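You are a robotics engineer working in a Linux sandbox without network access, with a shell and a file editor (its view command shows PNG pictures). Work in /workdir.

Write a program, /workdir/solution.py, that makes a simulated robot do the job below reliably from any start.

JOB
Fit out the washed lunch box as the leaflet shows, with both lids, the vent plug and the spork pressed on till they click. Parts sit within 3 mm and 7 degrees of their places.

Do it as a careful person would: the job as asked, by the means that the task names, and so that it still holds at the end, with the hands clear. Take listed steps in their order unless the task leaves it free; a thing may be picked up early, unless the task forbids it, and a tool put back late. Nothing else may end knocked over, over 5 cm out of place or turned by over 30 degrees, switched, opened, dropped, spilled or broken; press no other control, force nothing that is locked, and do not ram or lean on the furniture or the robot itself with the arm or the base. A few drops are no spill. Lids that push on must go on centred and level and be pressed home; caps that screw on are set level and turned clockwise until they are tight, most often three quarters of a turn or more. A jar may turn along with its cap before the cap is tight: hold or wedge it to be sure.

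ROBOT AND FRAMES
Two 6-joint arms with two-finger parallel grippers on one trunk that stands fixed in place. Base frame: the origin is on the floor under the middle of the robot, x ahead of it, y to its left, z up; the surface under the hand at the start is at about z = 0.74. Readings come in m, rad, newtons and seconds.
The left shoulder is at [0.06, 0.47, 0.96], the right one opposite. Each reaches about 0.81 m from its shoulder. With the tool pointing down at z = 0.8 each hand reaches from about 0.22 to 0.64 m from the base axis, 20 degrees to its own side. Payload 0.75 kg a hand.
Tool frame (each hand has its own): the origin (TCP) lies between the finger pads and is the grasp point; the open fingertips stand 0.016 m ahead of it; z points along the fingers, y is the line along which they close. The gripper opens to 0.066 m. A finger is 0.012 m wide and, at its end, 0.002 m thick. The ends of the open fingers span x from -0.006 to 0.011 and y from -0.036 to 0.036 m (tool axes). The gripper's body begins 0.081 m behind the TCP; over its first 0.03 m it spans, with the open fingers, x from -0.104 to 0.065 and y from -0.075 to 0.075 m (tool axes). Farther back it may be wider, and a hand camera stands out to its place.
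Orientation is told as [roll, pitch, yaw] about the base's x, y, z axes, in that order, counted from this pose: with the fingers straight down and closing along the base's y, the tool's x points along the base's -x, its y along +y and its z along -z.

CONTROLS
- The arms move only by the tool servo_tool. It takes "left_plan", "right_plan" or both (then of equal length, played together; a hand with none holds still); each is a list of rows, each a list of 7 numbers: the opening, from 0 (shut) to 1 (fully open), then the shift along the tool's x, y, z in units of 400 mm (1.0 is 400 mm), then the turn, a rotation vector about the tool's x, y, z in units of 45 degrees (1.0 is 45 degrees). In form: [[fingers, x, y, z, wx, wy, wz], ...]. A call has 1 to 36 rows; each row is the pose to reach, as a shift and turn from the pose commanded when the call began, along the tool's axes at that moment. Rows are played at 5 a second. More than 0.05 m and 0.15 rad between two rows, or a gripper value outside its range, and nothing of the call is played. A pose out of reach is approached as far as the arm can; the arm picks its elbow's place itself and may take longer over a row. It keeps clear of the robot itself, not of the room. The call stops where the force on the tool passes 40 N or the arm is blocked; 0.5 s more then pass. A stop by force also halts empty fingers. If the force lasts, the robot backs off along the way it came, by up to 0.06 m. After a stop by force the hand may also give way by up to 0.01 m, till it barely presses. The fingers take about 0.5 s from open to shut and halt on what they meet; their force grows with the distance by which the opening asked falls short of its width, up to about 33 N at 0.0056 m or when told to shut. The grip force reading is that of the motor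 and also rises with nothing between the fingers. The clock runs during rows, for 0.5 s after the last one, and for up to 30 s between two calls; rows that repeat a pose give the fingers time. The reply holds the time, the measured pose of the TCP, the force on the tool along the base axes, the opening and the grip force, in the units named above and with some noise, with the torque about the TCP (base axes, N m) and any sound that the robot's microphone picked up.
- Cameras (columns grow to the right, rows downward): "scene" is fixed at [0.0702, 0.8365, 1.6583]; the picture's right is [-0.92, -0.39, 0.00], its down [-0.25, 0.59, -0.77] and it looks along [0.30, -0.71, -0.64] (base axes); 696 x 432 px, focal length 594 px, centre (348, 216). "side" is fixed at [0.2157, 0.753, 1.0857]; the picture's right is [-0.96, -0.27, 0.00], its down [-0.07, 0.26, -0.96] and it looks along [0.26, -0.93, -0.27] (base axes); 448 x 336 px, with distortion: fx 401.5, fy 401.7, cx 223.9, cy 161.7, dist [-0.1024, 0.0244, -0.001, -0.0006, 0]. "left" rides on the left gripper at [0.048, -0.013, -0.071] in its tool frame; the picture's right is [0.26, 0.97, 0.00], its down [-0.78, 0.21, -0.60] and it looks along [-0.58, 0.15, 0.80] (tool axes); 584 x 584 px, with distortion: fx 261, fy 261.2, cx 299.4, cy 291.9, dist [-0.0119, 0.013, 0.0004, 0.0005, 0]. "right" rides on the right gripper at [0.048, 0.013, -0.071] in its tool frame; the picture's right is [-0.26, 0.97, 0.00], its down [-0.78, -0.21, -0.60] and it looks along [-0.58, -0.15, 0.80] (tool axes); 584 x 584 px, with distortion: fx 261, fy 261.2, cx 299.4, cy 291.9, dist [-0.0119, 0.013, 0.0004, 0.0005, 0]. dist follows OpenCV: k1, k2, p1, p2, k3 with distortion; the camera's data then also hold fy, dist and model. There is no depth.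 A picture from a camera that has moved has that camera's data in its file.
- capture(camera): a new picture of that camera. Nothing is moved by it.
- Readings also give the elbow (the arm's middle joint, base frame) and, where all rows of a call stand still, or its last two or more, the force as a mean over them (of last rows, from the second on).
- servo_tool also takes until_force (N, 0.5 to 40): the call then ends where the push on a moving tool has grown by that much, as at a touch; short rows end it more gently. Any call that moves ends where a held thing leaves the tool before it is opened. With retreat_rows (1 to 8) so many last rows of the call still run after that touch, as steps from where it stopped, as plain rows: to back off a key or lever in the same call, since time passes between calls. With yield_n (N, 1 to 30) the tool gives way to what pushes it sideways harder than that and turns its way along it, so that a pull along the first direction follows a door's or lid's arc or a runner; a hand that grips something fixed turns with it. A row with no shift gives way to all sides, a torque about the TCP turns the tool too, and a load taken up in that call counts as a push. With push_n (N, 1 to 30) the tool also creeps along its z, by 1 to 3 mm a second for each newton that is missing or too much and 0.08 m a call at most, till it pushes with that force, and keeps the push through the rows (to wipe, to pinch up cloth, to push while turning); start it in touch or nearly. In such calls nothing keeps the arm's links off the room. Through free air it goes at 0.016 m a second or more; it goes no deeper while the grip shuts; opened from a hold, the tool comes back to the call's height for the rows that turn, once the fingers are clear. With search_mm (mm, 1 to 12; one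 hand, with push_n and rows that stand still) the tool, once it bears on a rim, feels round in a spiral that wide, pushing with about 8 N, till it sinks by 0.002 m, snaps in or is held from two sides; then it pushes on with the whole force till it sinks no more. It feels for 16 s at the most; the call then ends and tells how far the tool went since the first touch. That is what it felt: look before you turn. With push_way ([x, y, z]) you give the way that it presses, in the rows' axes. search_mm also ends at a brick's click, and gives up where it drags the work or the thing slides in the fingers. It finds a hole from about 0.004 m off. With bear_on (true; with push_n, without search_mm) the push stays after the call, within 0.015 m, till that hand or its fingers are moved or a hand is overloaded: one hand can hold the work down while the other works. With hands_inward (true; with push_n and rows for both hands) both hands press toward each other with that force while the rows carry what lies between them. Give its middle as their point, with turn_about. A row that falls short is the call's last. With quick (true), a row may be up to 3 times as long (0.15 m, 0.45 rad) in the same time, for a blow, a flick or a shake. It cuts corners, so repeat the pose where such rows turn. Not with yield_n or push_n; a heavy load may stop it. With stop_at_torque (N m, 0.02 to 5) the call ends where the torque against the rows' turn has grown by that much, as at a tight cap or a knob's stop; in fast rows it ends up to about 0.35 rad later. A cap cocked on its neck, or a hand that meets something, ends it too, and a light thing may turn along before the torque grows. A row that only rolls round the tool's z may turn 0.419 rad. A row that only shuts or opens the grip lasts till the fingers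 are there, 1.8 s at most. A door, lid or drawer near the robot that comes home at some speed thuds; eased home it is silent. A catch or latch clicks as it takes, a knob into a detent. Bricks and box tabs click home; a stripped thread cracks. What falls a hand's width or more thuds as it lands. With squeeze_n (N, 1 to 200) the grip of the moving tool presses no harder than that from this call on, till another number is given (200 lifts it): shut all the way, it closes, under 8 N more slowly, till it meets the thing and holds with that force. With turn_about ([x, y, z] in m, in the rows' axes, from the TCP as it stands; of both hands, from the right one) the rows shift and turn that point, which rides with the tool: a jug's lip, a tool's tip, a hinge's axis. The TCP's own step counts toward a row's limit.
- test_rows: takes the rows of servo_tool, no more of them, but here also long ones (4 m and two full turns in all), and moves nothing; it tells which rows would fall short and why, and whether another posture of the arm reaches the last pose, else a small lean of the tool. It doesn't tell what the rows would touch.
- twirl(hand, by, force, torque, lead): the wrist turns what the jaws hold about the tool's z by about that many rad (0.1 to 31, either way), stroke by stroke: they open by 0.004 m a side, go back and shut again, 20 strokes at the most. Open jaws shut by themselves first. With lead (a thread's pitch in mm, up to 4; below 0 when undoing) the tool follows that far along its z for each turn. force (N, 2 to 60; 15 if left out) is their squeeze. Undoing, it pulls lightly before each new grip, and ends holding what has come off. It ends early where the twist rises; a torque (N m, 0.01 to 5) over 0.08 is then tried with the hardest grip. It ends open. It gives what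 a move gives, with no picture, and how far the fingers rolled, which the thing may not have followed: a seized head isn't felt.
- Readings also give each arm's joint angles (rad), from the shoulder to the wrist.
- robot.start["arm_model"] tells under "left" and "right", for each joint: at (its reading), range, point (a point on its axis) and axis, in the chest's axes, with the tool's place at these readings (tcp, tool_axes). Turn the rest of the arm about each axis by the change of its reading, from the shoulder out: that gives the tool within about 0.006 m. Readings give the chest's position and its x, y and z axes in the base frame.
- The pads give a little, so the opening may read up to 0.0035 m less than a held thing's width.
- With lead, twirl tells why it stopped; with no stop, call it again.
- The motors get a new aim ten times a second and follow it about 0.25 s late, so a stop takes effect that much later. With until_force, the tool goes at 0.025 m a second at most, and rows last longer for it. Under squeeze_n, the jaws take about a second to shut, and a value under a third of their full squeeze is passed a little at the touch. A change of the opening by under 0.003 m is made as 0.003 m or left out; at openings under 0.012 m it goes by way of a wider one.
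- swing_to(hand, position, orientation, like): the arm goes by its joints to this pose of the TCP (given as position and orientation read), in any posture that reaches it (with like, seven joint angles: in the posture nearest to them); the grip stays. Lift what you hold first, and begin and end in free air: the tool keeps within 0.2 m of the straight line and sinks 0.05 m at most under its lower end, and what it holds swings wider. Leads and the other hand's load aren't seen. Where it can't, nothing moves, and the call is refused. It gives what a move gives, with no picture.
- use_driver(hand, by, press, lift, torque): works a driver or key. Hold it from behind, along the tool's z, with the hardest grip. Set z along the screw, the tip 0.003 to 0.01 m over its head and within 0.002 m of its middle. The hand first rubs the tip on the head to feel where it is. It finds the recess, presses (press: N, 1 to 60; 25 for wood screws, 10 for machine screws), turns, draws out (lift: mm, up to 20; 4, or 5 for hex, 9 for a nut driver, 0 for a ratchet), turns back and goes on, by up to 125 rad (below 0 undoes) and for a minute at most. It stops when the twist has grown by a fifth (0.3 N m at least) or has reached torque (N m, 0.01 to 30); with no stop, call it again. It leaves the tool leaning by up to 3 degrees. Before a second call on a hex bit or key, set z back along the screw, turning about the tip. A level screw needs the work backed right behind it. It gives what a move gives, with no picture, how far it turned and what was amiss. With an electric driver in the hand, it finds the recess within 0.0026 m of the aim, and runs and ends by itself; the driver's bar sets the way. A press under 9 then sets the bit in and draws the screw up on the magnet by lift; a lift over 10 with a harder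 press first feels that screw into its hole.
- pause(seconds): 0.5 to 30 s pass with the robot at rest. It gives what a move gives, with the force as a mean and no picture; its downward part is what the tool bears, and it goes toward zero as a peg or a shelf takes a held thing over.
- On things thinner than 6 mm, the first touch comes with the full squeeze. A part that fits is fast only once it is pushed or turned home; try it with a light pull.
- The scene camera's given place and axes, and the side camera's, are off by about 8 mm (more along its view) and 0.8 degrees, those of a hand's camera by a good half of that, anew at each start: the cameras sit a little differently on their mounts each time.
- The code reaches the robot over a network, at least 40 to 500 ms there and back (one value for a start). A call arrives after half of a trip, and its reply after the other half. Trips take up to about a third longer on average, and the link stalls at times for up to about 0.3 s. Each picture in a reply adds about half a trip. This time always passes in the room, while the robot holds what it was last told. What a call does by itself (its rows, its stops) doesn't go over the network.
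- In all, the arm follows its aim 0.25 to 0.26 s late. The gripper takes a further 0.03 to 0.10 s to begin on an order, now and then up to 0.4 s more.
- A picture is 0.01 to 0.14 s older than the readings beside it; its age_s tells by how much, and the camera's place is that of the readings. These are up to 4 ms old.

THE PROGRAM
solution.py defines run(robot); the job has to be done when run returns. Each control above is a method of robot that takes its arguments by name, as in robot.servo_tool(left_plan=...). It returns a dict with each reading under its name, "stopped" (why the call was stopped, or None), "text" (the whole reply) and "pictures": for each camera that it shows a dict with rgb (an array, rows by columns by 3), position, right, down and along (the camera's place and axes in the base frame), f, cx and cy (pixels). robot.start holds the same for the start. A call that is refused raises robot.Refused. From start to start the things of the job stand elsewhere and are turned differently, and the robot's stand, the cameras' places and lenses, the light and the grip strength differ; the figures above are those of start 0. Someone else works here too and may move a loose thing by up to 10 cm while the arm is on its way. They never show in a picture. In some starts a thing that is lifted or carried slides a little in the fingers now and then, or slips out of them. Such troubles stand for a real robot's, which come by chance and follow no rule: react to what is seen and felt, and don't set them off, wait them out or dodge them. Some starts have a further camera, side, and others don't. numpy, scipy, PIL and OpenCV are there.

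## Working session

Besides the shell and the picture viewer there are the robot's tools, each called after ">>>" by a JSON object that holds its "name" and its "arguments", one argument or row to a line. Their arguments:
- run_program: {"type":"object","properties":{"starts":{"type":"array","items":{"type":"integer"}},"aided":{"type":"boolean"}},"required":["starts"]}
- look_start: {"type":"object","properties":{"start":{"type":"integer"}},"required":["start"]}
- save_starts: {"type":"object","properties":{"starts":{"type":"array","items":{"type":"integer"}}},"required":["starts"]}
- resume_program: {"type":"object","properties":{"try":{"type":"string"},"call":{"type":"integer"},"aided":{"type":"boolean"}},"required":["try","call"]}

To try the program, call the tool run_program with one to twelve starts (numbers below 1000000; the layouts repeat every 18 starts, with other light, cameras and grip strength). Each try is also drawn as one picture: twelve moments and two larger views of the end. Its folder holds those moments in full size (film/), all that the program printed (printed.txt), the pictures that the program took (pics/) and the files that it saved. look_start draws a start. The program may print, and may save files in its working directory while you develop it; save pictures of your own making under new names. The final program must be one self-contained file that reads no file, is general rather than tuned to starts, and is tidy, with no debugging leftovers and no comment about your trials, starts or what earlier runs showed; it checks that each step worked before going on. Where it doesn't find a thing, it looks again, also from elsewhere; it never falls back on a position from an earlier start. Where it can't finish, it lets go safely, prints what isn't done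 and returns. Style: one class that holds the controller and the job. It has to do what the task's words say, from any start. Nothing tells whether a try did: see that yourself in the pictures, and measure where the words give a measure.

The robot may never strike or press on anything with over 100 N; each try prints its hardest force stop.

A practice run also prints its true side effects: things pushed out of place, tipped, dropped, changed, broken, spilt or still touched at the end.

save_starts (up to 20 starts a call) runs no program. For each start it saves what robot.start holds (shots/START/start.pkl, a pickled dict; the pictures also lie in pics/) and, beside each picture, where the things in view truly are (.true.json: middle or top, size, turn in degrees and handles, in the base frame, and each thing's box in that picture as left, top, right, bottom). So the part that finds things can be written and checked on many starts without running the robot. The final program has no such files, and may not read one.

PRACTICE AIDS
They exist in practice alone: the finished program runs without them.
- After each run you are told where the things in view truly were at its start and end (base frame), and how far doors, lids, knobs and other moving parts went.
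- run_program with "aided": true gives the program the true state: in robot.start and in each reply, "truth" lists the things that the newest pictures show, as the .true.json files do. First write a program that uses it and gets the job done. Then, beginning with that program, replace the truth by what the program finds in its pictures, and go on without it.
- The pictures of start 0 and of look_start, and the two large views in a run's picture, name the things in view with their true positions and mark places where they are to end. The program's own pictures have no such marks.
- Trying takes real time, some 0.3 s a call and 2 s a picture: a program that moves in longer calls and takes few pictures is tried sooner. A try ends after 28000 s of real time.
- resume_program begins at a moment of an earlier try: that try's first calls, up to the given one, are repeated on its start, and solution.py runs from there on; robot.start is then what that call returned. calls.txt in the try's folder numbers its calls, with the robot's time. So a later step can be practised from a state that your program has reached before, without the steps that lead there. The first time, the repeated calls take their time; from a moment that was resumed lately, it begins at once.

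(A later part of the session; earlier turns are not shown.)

```bash
cd /workdir; for r in runs/069* runs/07[01]*; do echo "## $r"; grep -E "NOW|=====|study|Setback|closed|grip |SLID|TRUE|Error|STOPPED" $r/full.txt | cut -c1-150 | head -24; done
```

```text
## runs/069_start6
[176] study pot [ 359.4 -252.4  754. ] [(71, 85, 90, 3, [0.01, 0.73, 0.4]), (57, 88, 90, 4, [0.02, 0.6, 0.45]), (15, 171, 180, 2, [0.12, 0.32, 0.21]),
[188] study pot [383.6  -9.9 769.8] [(17, 6, 0, 7, [0.23, 0.41, 0.09]), (11, 48, 48, 7, [0.28, 0.05, 0.08]), (7, 90, 90, 10, [0.12, 0.44, 0.05]), (6, 
Setback: pot the right arm was held up on its way
NOW {'centre': [0.358, -0.25, 0.759], 'yaw': -17.0, 'tilt': 90, 'foot_top_z': [0.734, 0.785]}
[219] study pot [ 363.8 -252.4  757.4] [(119, 90, 90, 0, [0.78, 0.62, 0.35]), (83, 85, 90, 3, [0.41, 0.74, 0.38]), (22, 84, 90, 3, [0.33, 0.4, 0.14]),
NOW {'centre': [0.358, -0.25, 0.759], 'yaw': -17.0, 'tilt': 90, 'foot_top_z': [0.734, 0.785]} 90.0
[227] study pot [ 469.4 -132.9  715.1] [(0, 13, 0, 42, [0.0, 0.0, 0.0]), (0, 60, 60, 51, [0.0, 0.0, 0.0]), (0, 90, 90, 44, [0.0, 0.0, 0.0]), (0, 120, 
[233] study pot [ 363.4 -252.6  758.1] [(84, 89, 90, 0, [0.51, 0.62, 0.28]), (72, 86, 90, 3, [0.0, 0.75, 0.35]), (43, 83, 90, 4, [0.39, 0.5, 0.35]), (
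[240] study pot [264.  132.3 737.3] [(9, 90, 90, 19, [0.0, 0.11, 0.38]), (2, 60, 60, 30, [0.0, 0.13, 0.08]), (2, 174, 180, 24, [0.0, 0.18, 0.03]), (2,
[263] study pot [ 244.  -134.5  789.7] [(4, 87, 90, 30, [0.0, 0.12, 0.18]), (3, 96, 90, 30, [0.0, 0.09, 0.18]), (3, 63, 63, 21, [0.1, 0.07, 0.12]), (1
[272] study pot [264.3 438.4 772.5] [(4, 30, 30, 4, [0.02, 0.17, 0.1]), (3, 132, 132, 8, [0.1, 0.09, 0.12]), (3, 67, 67, 7, [0.01, 0.12, 0.09]), (3, 1
[288] study pot [506.3 188.2 756.3] [(25, 104, 90, 4, [0.4, 0.34, 0.13]), (13, 174, 180, 3, [0.52, 0.08, 0.04]), (11, 10, 0, 7, [0.09, 0.21, 0.21]), (
[303] study pot [ 614.9 -346.8  829.9] [(2, 180, 180, 52, [0.0, 0.0, 0.11]), (2, 60, 60, 56, [0.11, 0.0, 0.0]), (1, 113, 113, 57, [0.15, 0.0, 0.0]), (
[341] study pot [ 507.  -315.5  725.5] [(9, 131, 131, 42, [0.0, 0.0, 0.28]), (9, 88, 90, 31, [0.0, 0.0, 0.28]), (7, 58, 58, 40, [0.24, 0.0, 0.05]), (6
[361] study pot [ 362.8 -251.1  758.2] [(22, 170, 180, 6, [0.29, 0.38, 0.28]), (14, 158, 158, 11, [0.07, 0.38, 0.23]), (13, 6, 0, 3, [0.05, 0.19, 0.28
[373] study pot [ 274.6 -180.5  795.2] [(1, 42, 42, 24, [0.18, 0.01, 0.07]), (1, 125, 125, 22, [0.02, 0.05, 0.13]), (1, 102, 90, 36, [0.11, 0.01, 0.04
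[423] study pot [ 311.7 -169.2  729.1] [(1, 152, 152, 40, [0.1, 0.0, 0.08]), (0, 4, 0, 30, [0.0, 0.0, 0.03]), (0, 179, 180, 31, [0.0, 0.0, 0.02]), (0,
[432] study pot [254.3  97.6 745.6] [(7, 14, 0, 13, [0.22, 0.16, 0.11]), (2, 58, 58, 20, [0.07, 0.17, 0.08]), (2, 71, 71, 19, [0.05, 0.17, 0.04]), (2,
[438] study pot [265.  396.9 746.7] [(9, 96, 90, 13, [0.0, 0.34, 0.18]), (5, 74, 74, 17, [0.0, 0.2, 0.23]), (5, 14, 0, 15, [0.0, 0.03, 0.29]), (2, 145
[454] study pot [204.8  94.  741.9] [(7, 166, 180, 18, [0.24, 0.0, 0.21]), (7, 92, 90, 16, [0.2, 0.0, 0.18]), (6, 132, 132, 25, [0.26, 0.0, 0.12]), (6
[459] STOPPED stopped in row 16 (left hand): the force on the tool passed its limit at 40 N (the readings are from after the stop); the commanded pose
Setback: pot the left arm was held up on its way
NOW {'centre': [0.358, -0.25, 0.759], 'yaw': -17.0, 'tilt': 90, 'foot_top_z': [0.734, 0.785]}
[476] study pot [ 362.  -252.3  757.7] [(142, 91, 90, 1, [0.93, 0.61, 0.35]), (127, 92, 90, 1, [0.86, 0.66, 0.41]), (121, 91, 90, 1, [0.86, 0.62, 0.38
## runs/070_start12
[115] study pot [567.6  10.7 753.8] [(159, 96, 90, 0, [0.66, 0.98, 0.54]), (142, 86, 90, 0, [0.46, 0.74, 0.59]), (139, 96, 90, 0, [0.57, 0.98, 0.47]),
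NOW {'centre': [0.576, 0.002, 0.759], 'yaw': 82.0, 'tilt': 90, 'foot_top_z': [0.735, 0.784]} 90.0
[123] study pot [567.5  10.4 753.6] [(139, 98, 90, 1, [0.68, 0.97, 0.37]), (118, 99, 90, 1, [0.5, 0.98, 0.36]), (77, 88, 90, 5, [0.3, 0.7, 0.16]), (22
[123] ===== aside pot left 19.19 [510.  302.7 759. ] 90.0 55.0
[140] closed 37.1 [ 0.6 -0.  -0.5] -0.22 33.4
[142] grip pot 57 0.52 [-0.4  0.1  0.1 -0.2 -1.  -0.2] -0.02 
[144] grip pot 43 0.39 [-0.3  0.1  0.1  0.2 -0.5  0.5] 0.18 
[169] study pot [519.4 319.7 757.8] [(95, 93, 90, 2, [0.62, 0.68, 0.53]), (69, 89, 90, 2, [0.1, 0.71, 0.26]), (48, 103, 90, 2, [0.28, 0.66, 0.19]), (2
[169] ===== aside pot left 7.51 [400. 320. 740.] 0.0 140.0
[183] closed 36.7 [ 0.   0.  -0.8] 0.3 33.1
[185] grip pot 174 0.91 [-0.3  0.  -0.1  0.2 -0.6  0.2] -0.05 
[187] grip pot 188 0.99 [ 0.2 -0.1 -0.2  0.   0.3  0. ] 0.46 
[207] ===== pot left 0.93 0.0
[222] closed 37.1 [ 0.   0.  -0.7] 0.61 33.1
[224] grip pot 138 0.9 [-0.   0.1  0.7 -0.3 -0.   0.1] 0.26 
[226] grip pot 135 0.88 [-0.1  0.   0.   0.1 -0.   0. ] 0.39 
[231] grip pot 138 0.9 [-0.  -0.  -0.2  0.1 -0.2 -0. ] 0.42 
[237] grip pot 147 0.96 [ 0.1 -0.  -0.2  0.  -0.1 -0. ] 0.51 
[245] grip pot 149 0.97 [ 0.1 -0.  -0.2  0.  -0.1 -0. ] 0.48 
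TRUE pot [ 49.5 -28.1   4. ] 72 tilt 0 [0.744, 0.784]
## runs/071_start0
[210] study pot lid [333.  323.1 746. ] [(326, 179, 180, 1, [0.94, 0.87, 0.61]), (222, 1, 0, 0, [0.9, 0.8, 0.96]), (218, 1, 0, 0, [0.9, 0.77, 0.96]), 
NOW {'centre': [0.335, 0.319, 0.746], 'yaw': 128.0, 'tilt': 180, 'foot_top_z': [0.74, 0.752]} 180.0
[210] ===== aside pot lid left 8.78 [500.  -14.  762.5] 90.0 40.0
[220] closed 44.4 [ 0.2  0.  -1.9] -0.94 32.8
[222] grip pot lid 189 0.72 [ 0.3 -0.2  0.3 -0.4  0.2 -0.5] -0.75 
[224] grip pot lid 94 0.37 [-0.1 -0.1  0.1 -0.1 -0.1 -0.1] -0.75 
[250] study pot lid [505.  -26.4 767.2] [(259, 91, 90, 2, [0.97, 0.97, 0.98]), (257, 91, 90, 2, [0.97, 0.97, 0.97]), (225, 90, 90, 4, [0.96, 0.8, 0.55
NOW {'centre': [0.51, -0.027, 0.763], 'yaw': 0.0, 'tilt': 92, 'foot_top_z': [0.735, 0.791]} 90.0
[250] ===== aside pot lid right 8.48 [480.  20. 740.] 0.0 135.0
[265] closed 44.4 [ 2.1  0.  -1.4] -1.11 32.8
[267] grip pot lid 81 0.98 [-0.1 -0.2 -0.1 -0.1  0.   0.2] 0.03 
[270] grip pot lid 79 0.95 [-0.  -0.   0.  -0.1 -0.1  0.1] -0.01 
[296] study pot lid [478.9  23.8 747.6] [(236, 0, 0, 1, [0.93, 0.92, 0.94]), (235, 0, 0, 1, [0.93, 0.92, 0.94]), (88, 41, 41, 14, [0.55, 0.84, 0.38]),
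NOW {'centre': [0.484, 0.02, 0.746], 'yaw': 165.0, 'tilt': 0, 'foot_top_z': [0.74, 0.752]} 0.2589699491279911
```

```bash
cd /workdir; ls; ls tools | tr '\n' ' '; wc -l src/*; cat src/d_survey.py
```

```text
pics
runs
shots
solution.py
src
src_ctx10
src_ctx11
src_ctx12
src_ctx13
src_ctx8
src_ctx9
start0
tools
view
__pycache__ build.sh bundle.py c1.py c2.py c3.py clean.py col.py crop.py dev.py devjob.py e1.py e10.py e11.py e12.py e120.py e121.py e122.py e123.py e124.py e125.py e126.py e13.py e14.py e2.py e20.py e21.py e22.py e23.py e24.py e25.py e3.py e9.py ed.py f1.py f2.py f3.py final.py final_035.py final_058.py final_063.py g1.py g2.py g3.py g4.py g5.py g6.py g7.py g8.py h1.py h2.py h3.py j1.py job.py job_043.py k1.py lags.pkl lay.py lay2.py lf.sh lg.sh m1.py m2.pkl m2.py m3.py meas.py mont.py o1.py o2.py o3.py o4.py o5.py o6.py off.py p1.py p2.py plan.py pm.py ring.pkl s1.py show.py showh.py showlog.py slips.py slips2.py stub.py stub_div.py stub_drop.py stub_fix.py stub_res.py stub_views.py t1.py t10.py t11.py t12.py t13.py t14.py t15.py t16.py t17.py t18.py t19.py t2.py t20.py t3.py t30.py t31.py t32.py t33.py t34.py t35.py t36.py t37.py t38.py t4.py t5.py t6.py t7.py t8.py t9.py te1.py te2.py te3.py te4.py te5.py te6.py v1.py v2.py v3.py v4.py v5.py v6.py v7.py vis.py    228 src/a_head.py
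    36 src/b2_const.py
   131 src/b_shapes.py
   510 src/c_core.py
   314 src/d_survey.py
   319 src/e_plan.py
   418 src/f_hand.py
   148 src/g_job.py
  2104 total

    # ------------------------------------------------------------ finding things

    def patches(self, view, piece, height):
        """Where the patches of a piece's colour and size would lie at this height, the largest first."""
        mask = np.uint8(self.colour_map(view, piece.colour) > 0.5) & (1 - view.fingers)
        _, _, stats, middles = cv2.connectedComponentsWithStats(
            cv2.morphologyEx(mask, cv2.MORPH_CLOSE, np.ones((3, 3), np.uint8)))
        spots = self.ground(view, middles, height)
        scale = view.focal[0] / norm(spots - self.camera(view)[:3, 3], axis=1)
        extent = stats[:, 2:4].max(1) / scale / norm(np.ptp(piece.points, axis=0))
        likely = ((extent > 0.3) & (extent < 1.7) & (stats[:, 4] > 25)
                  & (spots[:, :2] > WORKSPACE[0]).all(1) & (spots[:, :2] < WORKSPACE[1]).all(1))
        return spots[sorted(np.flatnonzero(likely[1:]) + 1, key=lambda k: -stats[k, 4])[:6]]

    def discover(self, view, name, spread=STANDING):
        """The best fit of an upright thing anywhere in the picture, or None."""
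        model, found = SHAPES[name], []
        middle = model.pieces[0].points.mean(0)
        for foot in (self.fitted[name][2, 3],) if name in self.fitted else FEET.get(name, (0,)):
            for x, y, _ in self.patches(view, model.pieces[0], TABLE + foot + middle[2]):
                for flip in (0, np.pi) if model.symmetry == 360 else (0,):
                    pose = level(x, y, TABLE + foot, flip) @ frame(position=-middle * (1, 1, 0))
                    yaws = np.arange(-90, 90, 10) * DEG if model.symmetry else (0,)
                    fit = self.search(view, name, pose, 0.01 + 0.25 * model.size.max(), yaws, spread)
                    if self.credible(name, fit) and self.stands_free(view, name, fit.pose):
                        fit.upright = flatten(fit.pose, TABLE + foot)
                        found.append(fit)
        return max(found, key=lambda fit: fit.merit, default=None)

    @staticmethod
    def credible(name, fit):
        return fit.support > 0.55 and fit.count >= (40 if SHAPES[name].size.max() > 0.1 else 12)

    def stands_free(self, view, name, pose):
        """Rules out the leaflet's pictures, and the box's ring in place of the pot."""
        if self.leaflet is not None:
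            sight = apply(inv(self.leaflet), np.linspace(self.camera(view)[:3, 3], pose[:3, 3], 40))
            if ((sight[:, 0] > LEAFLET_SLOPE * sight[:, 2]) & (abs(sight[:, 1]) < LEAFLET_WIDTH / 2 + 0.015)).any():
                return False
        return name != "pot" or not self.over_box(pose[:3, 3])

    def over_box(self, spot):
        return "box" in self.where and (abs(apply(inv(self.where["box"]), spot[None])[0, :2]) < (0.095, 0.06)).all()

    def find_step(self, views, near, far, length):
        """The middle of a straight line across the table, between near and far, behind which it gets brighter."""
        x, y = np.arange(near, far, 0.002), np.arange(-0.5, 0.45, 0.01)
        points = np.stack(np.broadcast_arrays(x[:, None], y, TABLE), -1)
        shades = []
        for view in views:
            pixels = self.project(view, apply(inv(self.camera(view)), points))
            shade = np.log(self.sample(view.hsv[..., 2].copy(), pixels) + 5)
            unseen = ((pixels < 0) | (pixels > view.image.shape[1::-1])).any(-1) | (self.sample(view.fingers, pixels) > 0)
            shade[unseen] = np.nan
            shades.append(np.clip(shade[4:] - shade[:-4], -0.6, 0.6))
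        rise = np.float32(np.nansum(shades, 0) / np.maximum(np.isfinite(shades).sum(0), 1))
        yaws = np.arange(-20, 20.1, 0.5) * DEG
        rows = np.arange(len(rise))[:, None, None] - np.tan(yaws)[:, None] * y / 0.002
        lines = self.sample(rise, np.stack(np.broadcast_arrays(np.arange(len(y)), rows), -1)).reshape(rows.shape)
        scores = np.maximum(lines - 0.15, 0) @ (abs(y[:, None] - y) < length / 2)
        row, turned, middle = np.unravel_index(scores.argmax(), scores.shape)
        return level(x[row + 2] - np.tan(yaws[turned]) * y[middle], y[middle], TABLE, yaws[turned])

    def viewpoint(self, hand, target, distance, roll=0.0, lean=0.0):
        """A pose from which the camera has the target above the fingers in its picture."""
        toward = np.arctan2(*(target - SHOULDER[hand])[1::-1])
        rolls, leans = np.mgrid[-150:151:15, -10:61:5].reshape(2, -1) * DEG
        poses = (frame(pointing(toward + rolls, leans, toward), target)
                 @ frame(position=(0.14 * distance - 0.048, 0, 0.071 - distance)))
        cost = abs(leans - lean) + 0.4 * abs(rolls - roll) + 30 * np.maximum(0, SAFE_HEIGHT - 0.04 - poses[:, 2, 3])
        cost += 10 * (self.slack(hand, poses) < 0.02) + 10 * (self.body_room(poses) < 0.02) + self.misgiving(poses)
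        return poses[cost.argmin()]

    def body_room(self, poses):
        """How far the gripper's body stays from the robot's own stand and from the leaflet."""
        gaps = (apply(poses, GRIPPER_BODY)[..., ::2] - STAND_EDGE).max(-1)
        if self.leaflet is not None:
            points = apply(inv(self.leaflet) @ poses, GRIPPER_BODY)
            gaps = np.minimum(gaps, np.maximum(LEAFLET_SLOPE * points[..., 2] - points[..., 0],
                                               abs(points[..., 1]) - LEAFLET_WIDTH / 2 - 0.015))
        return gaps.min(-1)

    def misgiving(self, poses):
        """Cost of tool poses for being like those at which something has gone wrong."""
        return sum(4.0 * (norm(poses[..., :2, 3] - pose[:2, 3], axis=-1) < 0.035)
                   * (norm(poses[..., :3, :3] - pose[:3, :3], axis=(-2, -1)) < 0.25) for pose in self.mishaps)

    def look_at(self, hand, target, distance, **options):
        self.travel(hand, self.viewpoint(hand, np.asarray(target), distance, **options))
        return self.look(hand)

    def make_way(self, hand):
        """Park the other hand."""
        other = HANDS[hand == "left"]
        if norm(self.arms[other].goal[:3, 3] - PARKED[other][:3, 3]) > 0.02:
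            self.transfer(other, PARKED[other])

    def travel(self, hand, goal):
        self.make_way(hand)
        self.transfer(hand, goal)

    def transfer(self, hand, goal):
        """Go to a pose over the top of everything."""
        start = self.arms[hand].goal
        poses = [raised(pose, SAFE_HEIGHT - pose[2, 3]) for pose in (start, goal) if pose[2, 3] < SAFE_HEIGHT - 0.005]
        self.move(hand, *(self.within_reach(hand, pose) for pose in poses + [goal]))

    def within_reach(self, hand, pose):
        """The pose, drawn toward the shoulder or pushed away from it as far as the joints demand."""
        inward = (SHOULDER[hand] - pose[:3, 3]) * (1, 1, 0)
        shares = np.outer(np.linspace(0, 0.25, 51), (1, -1)).ravel()
        poses = frame(position=np.outer(shares, inward)) @ pose
        return poses[np.argmax(self.slack(hand, poses) > 0)]

    @staticmethod
    def nearer_hand(spot):
        return min(HANDS, key=lambda hand: norm(spot - SHOULDER[hand]))

    def overview(self, hand, roll=0, lean=15):
        """Pictures of the hand's half of the table."""
        side = np.sign(SHOULDER[hand][1])
        for x, y, own_roll in ((0.35, 0.32, 30), (0.54, 0.3, 15), (0.54, 0.06, 30), (0.35, 0.06, 45)):
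            yield self.look_at(hand, (x, side * y, TABLE), 0.36, roll=side * (own_roll + roll) * DEG, lean=lean * DEG)

    def sweep(self, spot=None):
        """Pictures of a spot, and then of the whole table from ever other sides."""
        if spot is not None:
            for roll in (0, 100, -100):
                yield self.look_at(self.nearer_hand(spot), spot, 0.3, roll=roll * DEG)
        for roll, lean in ((0, 15), (-120, 0), (100, 30)):
            for hand in HANDS:
                yield from self.overview(hand, roll, lean)

    def survey(self):
        """Calibrate both arms on the box, and find everything on the table."""
        views = []
        for hand in HANDS:
            self.transfer(hand, PARKED[hand])
            self.set_opening(hand, FULL_OPENING)
        for hand in HANDS[::-1]:
            views += self.overview(hand)
            self.calibrate_camera(views[-4:])
        for view in views:
            self.sight_box(view)
        if "box" not in self.where and not any(self.sight_box(view) for view in self.sweep()):
            raise RuntimeError("the box is not to be found")
        close = []
        for hand in HANDS:
            for roll, lean, distance in CALIBRATION_VIEWS:
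                close.append(self.look_at(hand, self.where["box"][:3, 3] + (0, 0, 0.03), distance,
                                          roll=roll * DEG, lean=lean * DEG))
                self.sight_box(close[-1])
        self.table_edge = self.find_step(views + close, STAND_EDGE[0], 0.4, 0.75)
        self.leaflet = self.find_step(views + close, 0.56, 0.82, LEAFLET_WIDTH)
        for name in (*SEATS, "rack"):
            fits = [fit for fit in (self.discover(view, name) for view in views) if fit]
            if fits:
                self.lay(name, max(fits, key=lambda fit: fit.merit).upright)
        for name in SEATS:
            if name not in self.where:
                self.locate(name)

    def record(self, name, pose):
        """Note where a thing was found; a fitted one tells where the box is."""
        if name in self.fitted:
            self.where["box"] = pose @ inv(self.fitted[name])
        else:
            self.where[name] = pose

    def lay(self, name, pose):
        """Note where a thing is, and that this is how it rests."""
        self.lying[name] = inv(flatten(pose, TABLE)) @ pose
        self.record(name, pose)
        if name in RIGHTING:
            self.handling[name] = (RIGHTING if lean_of(pose) > FALLEN else HANDLING)[name]

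    def has_fallen(self, name):
        return self.handling[name] is RIGHTING.get(name)

    def at_rest(self, name):
        """A thing's last known place, at the height and with the tilt at which it rests."""
        lying = self.fitted[name] if name in self.fitted else self.lying.get(name, np.eye(4))
        return flatten(self.scene()[name] @ inv(lying), TABLE) @ lying

    def sight_box(self, view):
        fit = self.search(view, "box", self.where["box"], 0.04, spread=LOOSE) if "box" in self.where else None
        if fit:
            flipped = self.fit(view, "box", fit.pose @ frame(about(2, np.pi)), LOOSE, reaches=(3, 2.5))
            fit = flipped if flipped.count > fit.count + 8 else fit
        if not fit or not self.credible("box", fit):
            fit = self.discover(view, "box", LOOSE)
        if fit:
            seen = inv(self.camera(view)) @ fit.pose
            self.note_box(view, fit)
            self.calibrate()
            self.where["box"] = flatten(self.camera(view) @ seen, TABLE)
        return fit is not None

    def inspect(self, name):
        """Look at a thing from close by, and tell its ends apart."""
        target = self.scene()[name][:3, 3]
        view = self.look_at(self.nearer_hand(target), target + (0, 0, 0.02),
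                            0.1 + 0.55 * max(SHAPES[name].size.max(), 0.09))
        fit = self.discover(view, name) if len(FEET.get(name, ())) > 1 else None
        if fit:
            self.lay(name, fit.upright)
        if not self.track(view, name, 0.03):
            return False
        if name in SEATS and name not in self.fitted:
            self.turned_round(view, name)
        return True

    def triangulate(self, views, name, spot):
        """Where the rays through the patches of a thing's colour near this spot meet, or None."""
        across, eyes = [], []
        for view in views:
            spots, eye = self.patches(view, SHAPES[name].fallen[0], spot[2]), self.camera(view)[:3, 3]
            for near in spots[norm(spots - spot, axis=1) < 0.07][:1]:
                across.append(np.eye(3) - np.outer(near - eye, near - eye) / norm(near - eye) ** 2)
                eyes.append(across[-1] @ eye)
        return np.linalg.solve(sum(across), sum(eyes)) if len(eyes) > 1 else None

    def settled(self, name, pose):
        """A measured pose, made exact where the part rests squarely, and how far it was off what it rests on."""
        model = SHAPES[name]
        middle = frame(position=model.fallen[0].points.mean(0))
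        if not model.symmetry:
            pose = pose @ frame(about(2, -np.arctan2(pose[2, 0], pose[2, 1])))
        tipped = frame(about(0, np.round(np.arctan2(pose[2, 1], pose[2, 2]) * 2 / np.pi) * np.pi / 2))
        carrier = pose @ middle @ inv(tipped)
        if lean_of(carrier) < (3.5 if model.symmetry else 14) * DEG:
            pose = flatten(carrier) @ tipped @ inv(middle)
        tops = [TABLE]
        for other, place in self.others(name).items():
            spot = (inv(place) @ carrier)[:2, 3]
            tops += [place[2, 3] + high[2] for low, high in SHAPES[other].solids
                     if (low[:2] < spot).all() and (spot < high[:2]).all()]
        lowest = min(apply(pose, piece.points)[:, 2].min() for piece in model.fallen)
        gap = min(lowest - np.array(tops), key=abs)
        return raised(pose, -gap) if gap < (3 if model.symmetry else 7) * MM else pose, abs(gap)

    def low_viewpoint(self, hand, name, spot):
        """A pose with room round it from which the camera sees a spot as much from the side as may be."""
        tools, opening, scene = frame(position=spot) @ LOW_VIEWS, self.arms[hand].opening, self.others(name)
        cost = self.access(hand, tools, LIFT, opening, scene) + 100 * LOW_VIEWS[:, 2, 3]
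        cost[self.clearance(tools, *gripper(opening), scene) < 0.015] = np.inf
        return tools[cost.argmin()] if np.isfinite(cost.min()) else self.viewpoint(hand, spot, 0.18, lean=30 * DEG)

    def likely_spots(self, view, name):
        """Where a part may lie that shows in a picture: on top of the box, or on the table."""
        piece = SHAPES[name].fallen[0]
        high = [spot for spot in self.patches(view, piece, TABLE + 0.068) if self.over_box(spot)]
        return [spot for spot in (*high, *self.patches(view, piece, TABLE + 0.015))
                if self.stands_free(view, name, frame(position=spot))]

    def study(self, name, spot):
        """Look from three sides how a part lies that may have fallen over; tells whether it is there."""
        hand = self.nearer_hand(spot)
        aside = np.cross(spot - SHOULDER[hand], (0, 0, 1))
        views = [self.look_at(hand, spot + shift * aside / norm(aside), 0.18) for shift in (-0.08, 0.08)]
        self.travel(hand, self.low_viewpoint(hand, name, spot))
        views.append(self.look(hand))
        return self.judge(name, spot, views)  #dev

    def judge(self, name, spot, views):  #dev
        centre = self.triangulate(views, name, spot)
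        if centre is None:
            return False
        if SHAPES[name].fallen[0].colour == "bright":       # only its upper side is lit
            centre[2] -= 0.3 * SHAPES[name].size[0]
        middle = frame(position=SHAPES[name].fallen[0].points.mean(0))
        tilts = np.arange(0, 360 if SHAPES[name].symmetry == 360 else 181, 30) * DEG
        guesses = frame(about(2, np.arange(0, 360, 15) * DEG) @ about(0, tilts)[:, None], centre) @ inv(middle)
        scores = sum(np.array([[self.slide_over(view, name, guess, 0.006)[0] for guess in row] for row in guesses])
                     for view in views)
        poses, fits = guesses[np.arange(len(tilts)), scores.argmax(1)], []
        for angle, reaches in ((10, (8, 4, 2.5)), (4, (4, 2.5)), (1.5, (3, 2.5))):
            spread = np.r_[2 * MM, 2 * MM, 0.04 * SHAPES[name].size.max(), np.full(3, angle * DEG)]
            for view in views:
                poses = [self.slide_over(view, name, pose, 0.005)[1] for pose in poses]
                fits.append([self.fit(view, name, pose, spread, pivot=flatten(pose @ middle), reaches=reaches)
                             for pose in poses])
                poses = [fit.pose for fit in fits[-1]]
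        last = np.array(fits[-len(views):]).T
        rests, gaps = zip(*(self.settled(name, pose) for pose in poses))
        merits = [sum(fit.merit for fit in each) * (1 - 15 * min(gap, 0.01)) for each, gap in zip(last, gaps)]
        best = np.argmax(merits)
        self.verdicts = [(round(m), round(lean_of(p) / DEG), round(lean_of(r) / DEG), round(g / MM), [round(f.support, 2) for f in each]) for m, p, r, each, g in sorted(zip(merits, poses, rests, last, gaps), key=lambda e: -e[0])]  #dev
        self.note("study", name, centre, self.verdicts[:4])  #dev
        if sum(self.credible(name, fit) for fit in last[best]) < 2:
            return False
        self.lay(name, rests[best])
        return self.has_fallen(name) or self.inspect(name)

    def locate(self, name):
        """Make sure where a thing is; search for it if it is not where it was last seen."""
        last, wary = self.scene().get(name), name in RIGHTING and name in self.shaken
        if last is not None and not wary and self.inspect(name):
            return
        studied = []
        for view in self.sweep(None if last is None else last[:3, 3]):
            fit = None if wary and name != "pot" else self.discover(view, name)
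            if fit:
                self.lay(name, fit.upright)
                if self.inspect(name):
                    return
            for spot in self.likely_spots(view, name) if wary else ():
                if all(norm(spot - old) > 0.02 for old in studied):
                    studied.append(spot)
                    if self.study(name, spot):
                        return
        self.shaken.add(name)
        raise RuntimeError(f"the {name} is not to be found")
```

```bash
cd /workdir; cat src/a_head.py src/b2_const.py
```

```text
"""Fit out the lunch box as its leaflet shows.

Poses are 4 x 4 matrices in metres. The shapes of the things are given in millimetres, in frames
at the middle of their undersides. The hand cameras fit these shapes to the pictures; the same
fits tell how far the arms truly are from their readings.
"""
from copy import copy
from types import SimpleNamespace

import cv2
import numpy as np
from numpy.linalg import inv, norm
from scipy.optimize import least_squares
from scipy.spatial.distance import cdist

MM = 0.001
DEG = np.pi / 180
TABLE = 0.74
FALLEN = 25 * DEG       # a part that leans more has fallen over
HANDS = ("left", "right")

# ---------------------------------------------------------------- geometry


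def turn(vector):
    """Rotation matrices of rotation vectors."""
    vector = np.asarray(vector, float)
    angle = norm(vector, axis=-1)[..., None, None]
    cross = np.cross(np.eye(3), vector[..., None, :])
    return (np.eye(3) + np.sinc(angle / np.pi) * cross
            + 0.5 * np.sinc(angle / (2 * np.pi)) ** 2 * cross @ cross)


def turn_of(matrix):
    """Rotation vector of a rotation by less than half a turn."""
    axis = 0.5 * (matrix[[2, 0, 1], [1, 2, 0]] - matrix[[1, 2, 0], [2, 0, 1]])
    return axis / np.sinc(np.arctan2(norm(axis), 0.5 * (np.trace(matrix) - 1)) / np.pi)


def about(axis, angle):
    """Rotation about the x (0), y (1) or z (2) axis."""
    return turn(np.multiply.outer(angle, np.eye(3)[axis]))


def frame(rotation=np.eye(3), position=(0, 0, 0)):
    shape = np.broadcast_shapes(np.shape(rotation)[:-2], np.shape(position)[:-1])
    pose = np.zeros(shape + (4, 4))
    pose[..., :3, :3], pose[..., :3, 3], pose[..., 3, 3] = rotation, position, 1
    return pose


def level(x, y, z=TABLE, yaw=0.0):
    return frame(about(2, yaw), np.stack(np.broadcast_arrays(x, y, z), -1))


def nudge(step):
    """Pose of a shift and a rotation vector."""
    return frame(turn(step[3:]), step[:3])


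def step_of(pose):
    return np.r_[pose[:3, 3], turn_of(pose[:3, :3])]


def raised(pose, height):
    return frame(position=(0, 0, height)) @ pose


def apply(pose, points):
    return points @ np.swapaxes(pose[..., :3, :3], -1, -2) + pose[..., None, :3, 3]


def yaw_of(pose):
    return np.arctan2(pose[..., 1, 0], pose[..., 0, 0])


def lean_of(pose):
    return np.arccos(np.clip(pose[..., 2, 2], -1, 1))


def flatten(pose, z=None):
    return level(pose[0, 3], pose[1, 3], pose[2, 3] if z is None else z, yaw_of(pose))


def wrap(angle):
    return (angle + np.pi) % (2 * np.pi) - np.pi


def ramp(value, low, high):
    return np.clip((value - low) / (high - low), 0, 1)


# ---------------------------------------------------------------- arms

SHOULDER = {"left": np.array([0.06, 0.47, 0.96]), "right": np.array([0.06, -0.47, 0.96])}
UPPER_ARM, UPPER_BEND, FOREARM, WRIST_TO_TOOL = np.hypot(0.3, 0.06), np.arctan2(0.06, 0.3), 0.3, 0.1997
JOINT_LOW = np.array([-1.6, -1.1, 0.42, -1.7, 0.25, -2.75])
JOINT_HIGH = np.array([1.6, 1.195, 3.0, 1.7, 2.1, 2.75])
STIFFNESS = np.array([80.0, 390, 320, 45, 105, 50])
CORRECTION = np.array([4, 0.01, 0.01, 5, 6, 10]) / 1000
DOWN = np.diag([-1.0, 1, -1])
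FULL_OPENING = 0.066
PAD = np.array([0.0034, 0, 0.016])      # middle of the fingertips in the tool frame


def tool_pose(hand, joints):
    """Waist, shoulder, elbow, forearm roll, wrist pitch and tool roll to the tool's pose."""
    q = np.moveaxis(joints, -1, 0)
    waist = about(2, q[0])
    forearm = waist @ about(1, q[1] + q[2])
    tool = forearm @ about(2, q[3]) @ about(1, q[4]) @ about(2, q[5])
    upper = waist @ about(1, q[1] + UPPER_BEND)
    return frame(tool, SHOULDER[hand] + UPPER_ARM * upper[..., 2] + FOREARM * forearm[..., 2]
                 + WRIST_TO_TOOL * tool[..., 2])


def joints_of(hand, pose):
    """Inverse of tool_pose; out of reach the elbow comes out nearly straight."""
    x, y, z = np.moveaxis(pose[..., :3, 3] - WRIST_TO_TOOL * pose[..., :3, 2] - SHOULDER[hand], -1, 0)
    bend = (x * x + y * y + z * z - UPPER_ARM ** 2 - FOREARM ** 2) / (2 * UPPER_ARM * FOREARM)
    waist, elbow = np.arctan2(y, x), np.arccos(np.clip(bend, -1, 0.98))
    shoulder = (np.arctan2(np.hypot(x, y), z)
                - np.arctan2(FOREARM * np.sin(elbow), UPPER_ARM + FOREARM * np.cos(elbow)))
    wrist = about(1, -shoulder - elbow) @ about(2, -waist) @ pose[..., :3, :3]
    return np.stack([waist, shoulder - UPPER_BEND, elbow + UPPER_BEND,
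                     np.arctan2(wrist[..., 1, 2], wrist[..., 0, 2]), lean_of(wrist),
                     np.arctan2(wrist[..., 2, 1], -wrist[..., 2, 0])], -1)


def jacobian(hand, joints, point):
    """Shift of a point of the tool, and its turn, by each joint."""
    pose, moved = tool_pose(hand, joints), tool_pose(hand, joints + 1e-6 * np.eye(6))
    return np.array([np.r_[(each - pose)[:3] @ np.r_[point, 1], turn_of(each[:3, :3] @ pose[:3, :3].T)]
                     for each in moved]).T / 1e-6


def pointing(yaw, lean=0.0, toward=0.0):
    """Tool down and turned by yaw, with the fingertips then leant toward an azimuth."""
    return about(2, toward) @ about(1, -lean) @ about(2, yaw - toward) @ DOWN


def finger(opening, side, part):
    """Corners of a finger's tapered end, or of its root, in the tool frame."""
    sections = {"end": ((16, -1.6, 8.3, 0, 1.8), (-24, -15.4, 16.6, 3.6, 18.4)),
                "shank": ((-24, -15.4, 16.6, 1, 18.4), (-45, -21, 22, 1, 26)),
                "root": ((-33, 10, 19, 0, 21), (-40, 10, 25, 0, 23), (-47, -21, 28, 0, 26),
                         (-62, -21, 28, 0, 34))}[part]
    return np.array([(x * MM, side * (opening / 2 + y * MM), z * MM) for z, x0, x1, y0, y1 in sections
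                     for x in (x0, x1) for y in (y0, y1)])


def grid(x, y, z):
    return np.stack(np.meshgrid(x, y, z), -1).reshape(-1, 3) * MM


GRIPPER_BODY = np.vstack([grid(np.linspace(-104, 65, 10), np.linspace(-75, 75, 9), -81),
                          grid((45, 65), (-30, -10, 10, 30), -60), grid((-104, 65), (-75, 0, 75), (-111, -135))])


def gripper(opening):
    """Points on the gripper's underside, and how much room each needs."""
    corners = np.array([finger(opening, side, part) for side in (-1, 1) for part in ("end", "shank")])
    points = np.linspace(corners[:, :4], corners[:, 4:], 7)
    points = np.linspace(points[..., :2, :], points[..., 2:, :], 3).reshape(-1, 3)
    return np.vstack([points, GRIPPER_BODY]), np.r_[np.zeros(len(points)), np.full(len(GRIPPER_BODY), 0.008)]


def gap_between(giver, taker):
    """How far two grippers at these poses stay apart when one passes a divider to the other."""
    (first, first_room), (second, second_room) = gripper(0.044), gripper(0.034)
    return (cdist(apply(giver, first), apply(taker, second)) - first_room[:, None] - second_room).min()


# ---------------------------------------------------------------- shapes

# hue, its tolerance (degrees), and the saturations between which a pixel comes to count
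COLOURS = {"teal": (180, 18, 0.1, 0.5), "pale teal": (176, 26, 0.09, 0.2),
           "green": (72, 16, 0.4, 0.6), "yellow": (44, 7.5, 0.55, 0.7),
           "blue": (215, 14, 0.25, 0.45), "red": (5, 9, 0.35, 0.55),
           "orange": (24, 9, 0.5, 0.66), "wood": (31, 9, 0.25, 0.4), "pink": (343, 12, 0.17, 0.32)}


def circle(radius, z, x=0, y=0):
    angle = np.linspace(0, 2 * np.pi, 40, endpoint=False)
    return np.c_[x + radius * np.cos(angle), y + radius * np.sin(angle), np.full(40, z)] * MM


def rounded(half_x, half_y, radius, z, x=0, y=0):
    angle = (np.arange(4)[:, None] + np.linspace(0, 1, 5)).ravel() * np.pi / 2
    corner = np.repeat([(1, 1), (-1, 1), (-1, -1), (1, -1)], 5, 0) * (half_x - radius, half_y - radius)
    return np.c_[corner + radius * np.c_[np.cos(angle), np.sin(angle)] + (x, y), np.full(20, z)] * MM


def pillow(half_x, half_y, radius, low, high, x=0):
    """A block with all its edges rounded."""
    return np.vstack([rounded(half_x - radius * (1 - c), half_y - radius * (1 - c), radius * c, z, x)
                      for c, s in ((1, 0), (0.87, 0.5), (0.5, 0.87), (0.02, 1))
                      for z in (low + radius * (1 - s), high - radius * (1 - s))])


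def block(x, y, z):
    """Corners of a block from its ranges."""
    return np.array([(a, b, c) for a in x for b in y for c in z], float) * MM


def lump(colour, *points):
    """A convex piece, seen by its outline."""
    return SimpleNamespace(colour=colour, points=np.vstack(points), inner=False, facing=1, opens=0)


def inlay(colour, *points):
    """A convex piece that is seen within the thing's outline."""
    return SimpleNamespace(colour=colour, points=np.vstack(points), inner=True, facing=1, opens=0)


def hole(colour, *points, opens=0):
    """An opening, seen by the colour round it; a cup's shows only from the way along z that it opens."""
    return SimpleNamespace(colour=colour, points=np.vstack(points), inner=True, facing=-1, opens=opens)


def shape(pieces, solids, symmetry, glass=(), fallen=None):
    """Solids are blocks that hide and obstruct, glass only obstructs; symmetry is the least turn
    that changes nothing. A thing may show other pieces when it has fallen over."""
    bounds = np.array([(solid.min(0), solid.max(0)) for solid in (*solids, *glass)])
    turns = frame(about(2, np.arange(0, 360, symmetry or 15) * DEG))
    return SimpleNamespace(pieces=pieces, fallen=fallen or pieces, solids=bounds, opaque=bounds[:len(solids)],
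                           symmetry=symmetry, turns=turns, size=bounds[:, 1].max(0) - bounds[:, 0].min(0))

TIPPY_PARTS = (*DIVIDERS, "plug")       # they may fall over whenever they are let go
BULKY_PARTS = ("ice pack", "lid")       # over their places they hide the box, so it is first looked at from aside
GLOSSY_PARTS = ("pot lid",)             # their sides mirror the box, so some of their outline goes missing
ROW_UNITS = np.array([0.4] * 3 + [np.pi / 4] * 3)
MOUNT_SPREAD = np.array([3 * MM, 3 * MM, 7 * MM, 0.4 * DEG, 0.4 * DEG, 0.4 * DEG])
MOUNT_FLOOR = np.array([0.3 * MM, 0.3 * MM, 0.4 * MM, 0.12 * DEG, 0.12 * DEG, 0.12 * DEG])
ERROR_SPREAD = np.r_[np.array([1.2, 0.4, 0.4, 4, 2.5, 0.8]) * DEG, 6 * MM, 6 * MM, 4 * MM, MOUNT_SPREAD]
SIGHTING_FLOOR = np.array([0.4 * MM, 0.4 * MM, 0.4 * MM, 0.15 * DEG, 0.15 * DEG, 0.15 * DEG])
STANDING = np.array([10 * MM, 10 * MM, 0.7 * MM, 0.3 * DEG, 0.3 * DEG, 10 * DEG])
LOOSE = np.array([20 * MM, 20 * MM, 20 * MM, 5 * DEG, 5 * DEG, 10 * DEG])

FEET = {"long divider": (0.01,), "short divider": (0.01,), "spork": (0.012, 0)}
WORKSPACE = np.array([(0.2, -0.62), (0.74, 0.48)])
CALIBRATION_VIEWS = ((0, 10, 0.2), (-80, 20, 0.2), (-140, 10, 0.24), (140, 25, 0.24), (70, 10, 0.2), (0, 35, 0.22))
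LOW_VIEWS = np.array([frame(pointing(yaw, 40 * DEG, yaw), about(2, yaw) @ (-back, 0, height))
                      for yaw in np.arange(0, 360, 20) * DEG for back, height in ((0.03, 0.045), (0.06, 0.08))])
SAFE_HEIGHT = 0.9
UPRIGHT = np.eye(3)
MEETINGS = np.array([frame(about(2, yaw * DEG) @ about(0, tilt * DEG), (x, y, 0.92))
                     for x in (0.28, 0.34, 0.4) for y in (-0.06, 0, 0.06)
                     for yaw in range(0, 360, 15) for tilt in (-54, -45, -36, 36, 45, 54)])
STAND_EDGE = np.array([0.185, 0.865])       # x and z of the upper front edge
LEAFLET_WIDTH, LEAFLET_SLOPE = 0.42, 0.4
PARKED = {hand: frame(pointing(0), (0.36, SHOULDER[hand][1], 1.02)) for hand in HANDS}
LIFT = 0.03
DRAG = 0.06
ROOM = {"rack": 0.012, "lid": 0.012, "long divider": 0.012, "short divider": 0.012}
BLEEDING = 0.3
UNMOVED = np.array([1.5 * MM, 1.5 * MM, 0.7 * MM, 0.3 * DEG, 0.3 * DEG, 1 * DEG])
IN_HAND = np.array([0.4 * MM, 0.3 * MM, 0.3 * MM, 0.3 * DEG, 0.3 * DEG, 0.3 * DEG])
GUIDED = np.array([0.7 * MM, 0.4 * MM, 1.0 * MM, 0.7 * DEG, 1.5 * DEG, 0.3 * DEG])
SEATED = np.array([1.5 * MM, 1.5 * MM, 0.5 * MM, 0.2 * DEG, 0.2 * DEG, 2 * DEG])
PICKED = np.array([1.2 * MM, 0.6 * MM, 0.8 * MM, 0.6 * DEG, 0.7 * DEG, 0.7 * DEG])
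SLIPPED = np.array([1.0 * MM, 0.3 * MM, 1.0 * MM, 0.1 * DEG, 0.7 * DEG, 0.1 * DEG])
PASSED = np.array([2 * MM, 2 * MM, 2 * MM, 0.4 * DEG, 0.4 * DEG, 0.4 * DEG])
ROW6 = np.array([MM] * 3 + [DEG] * 3)  #dev
```

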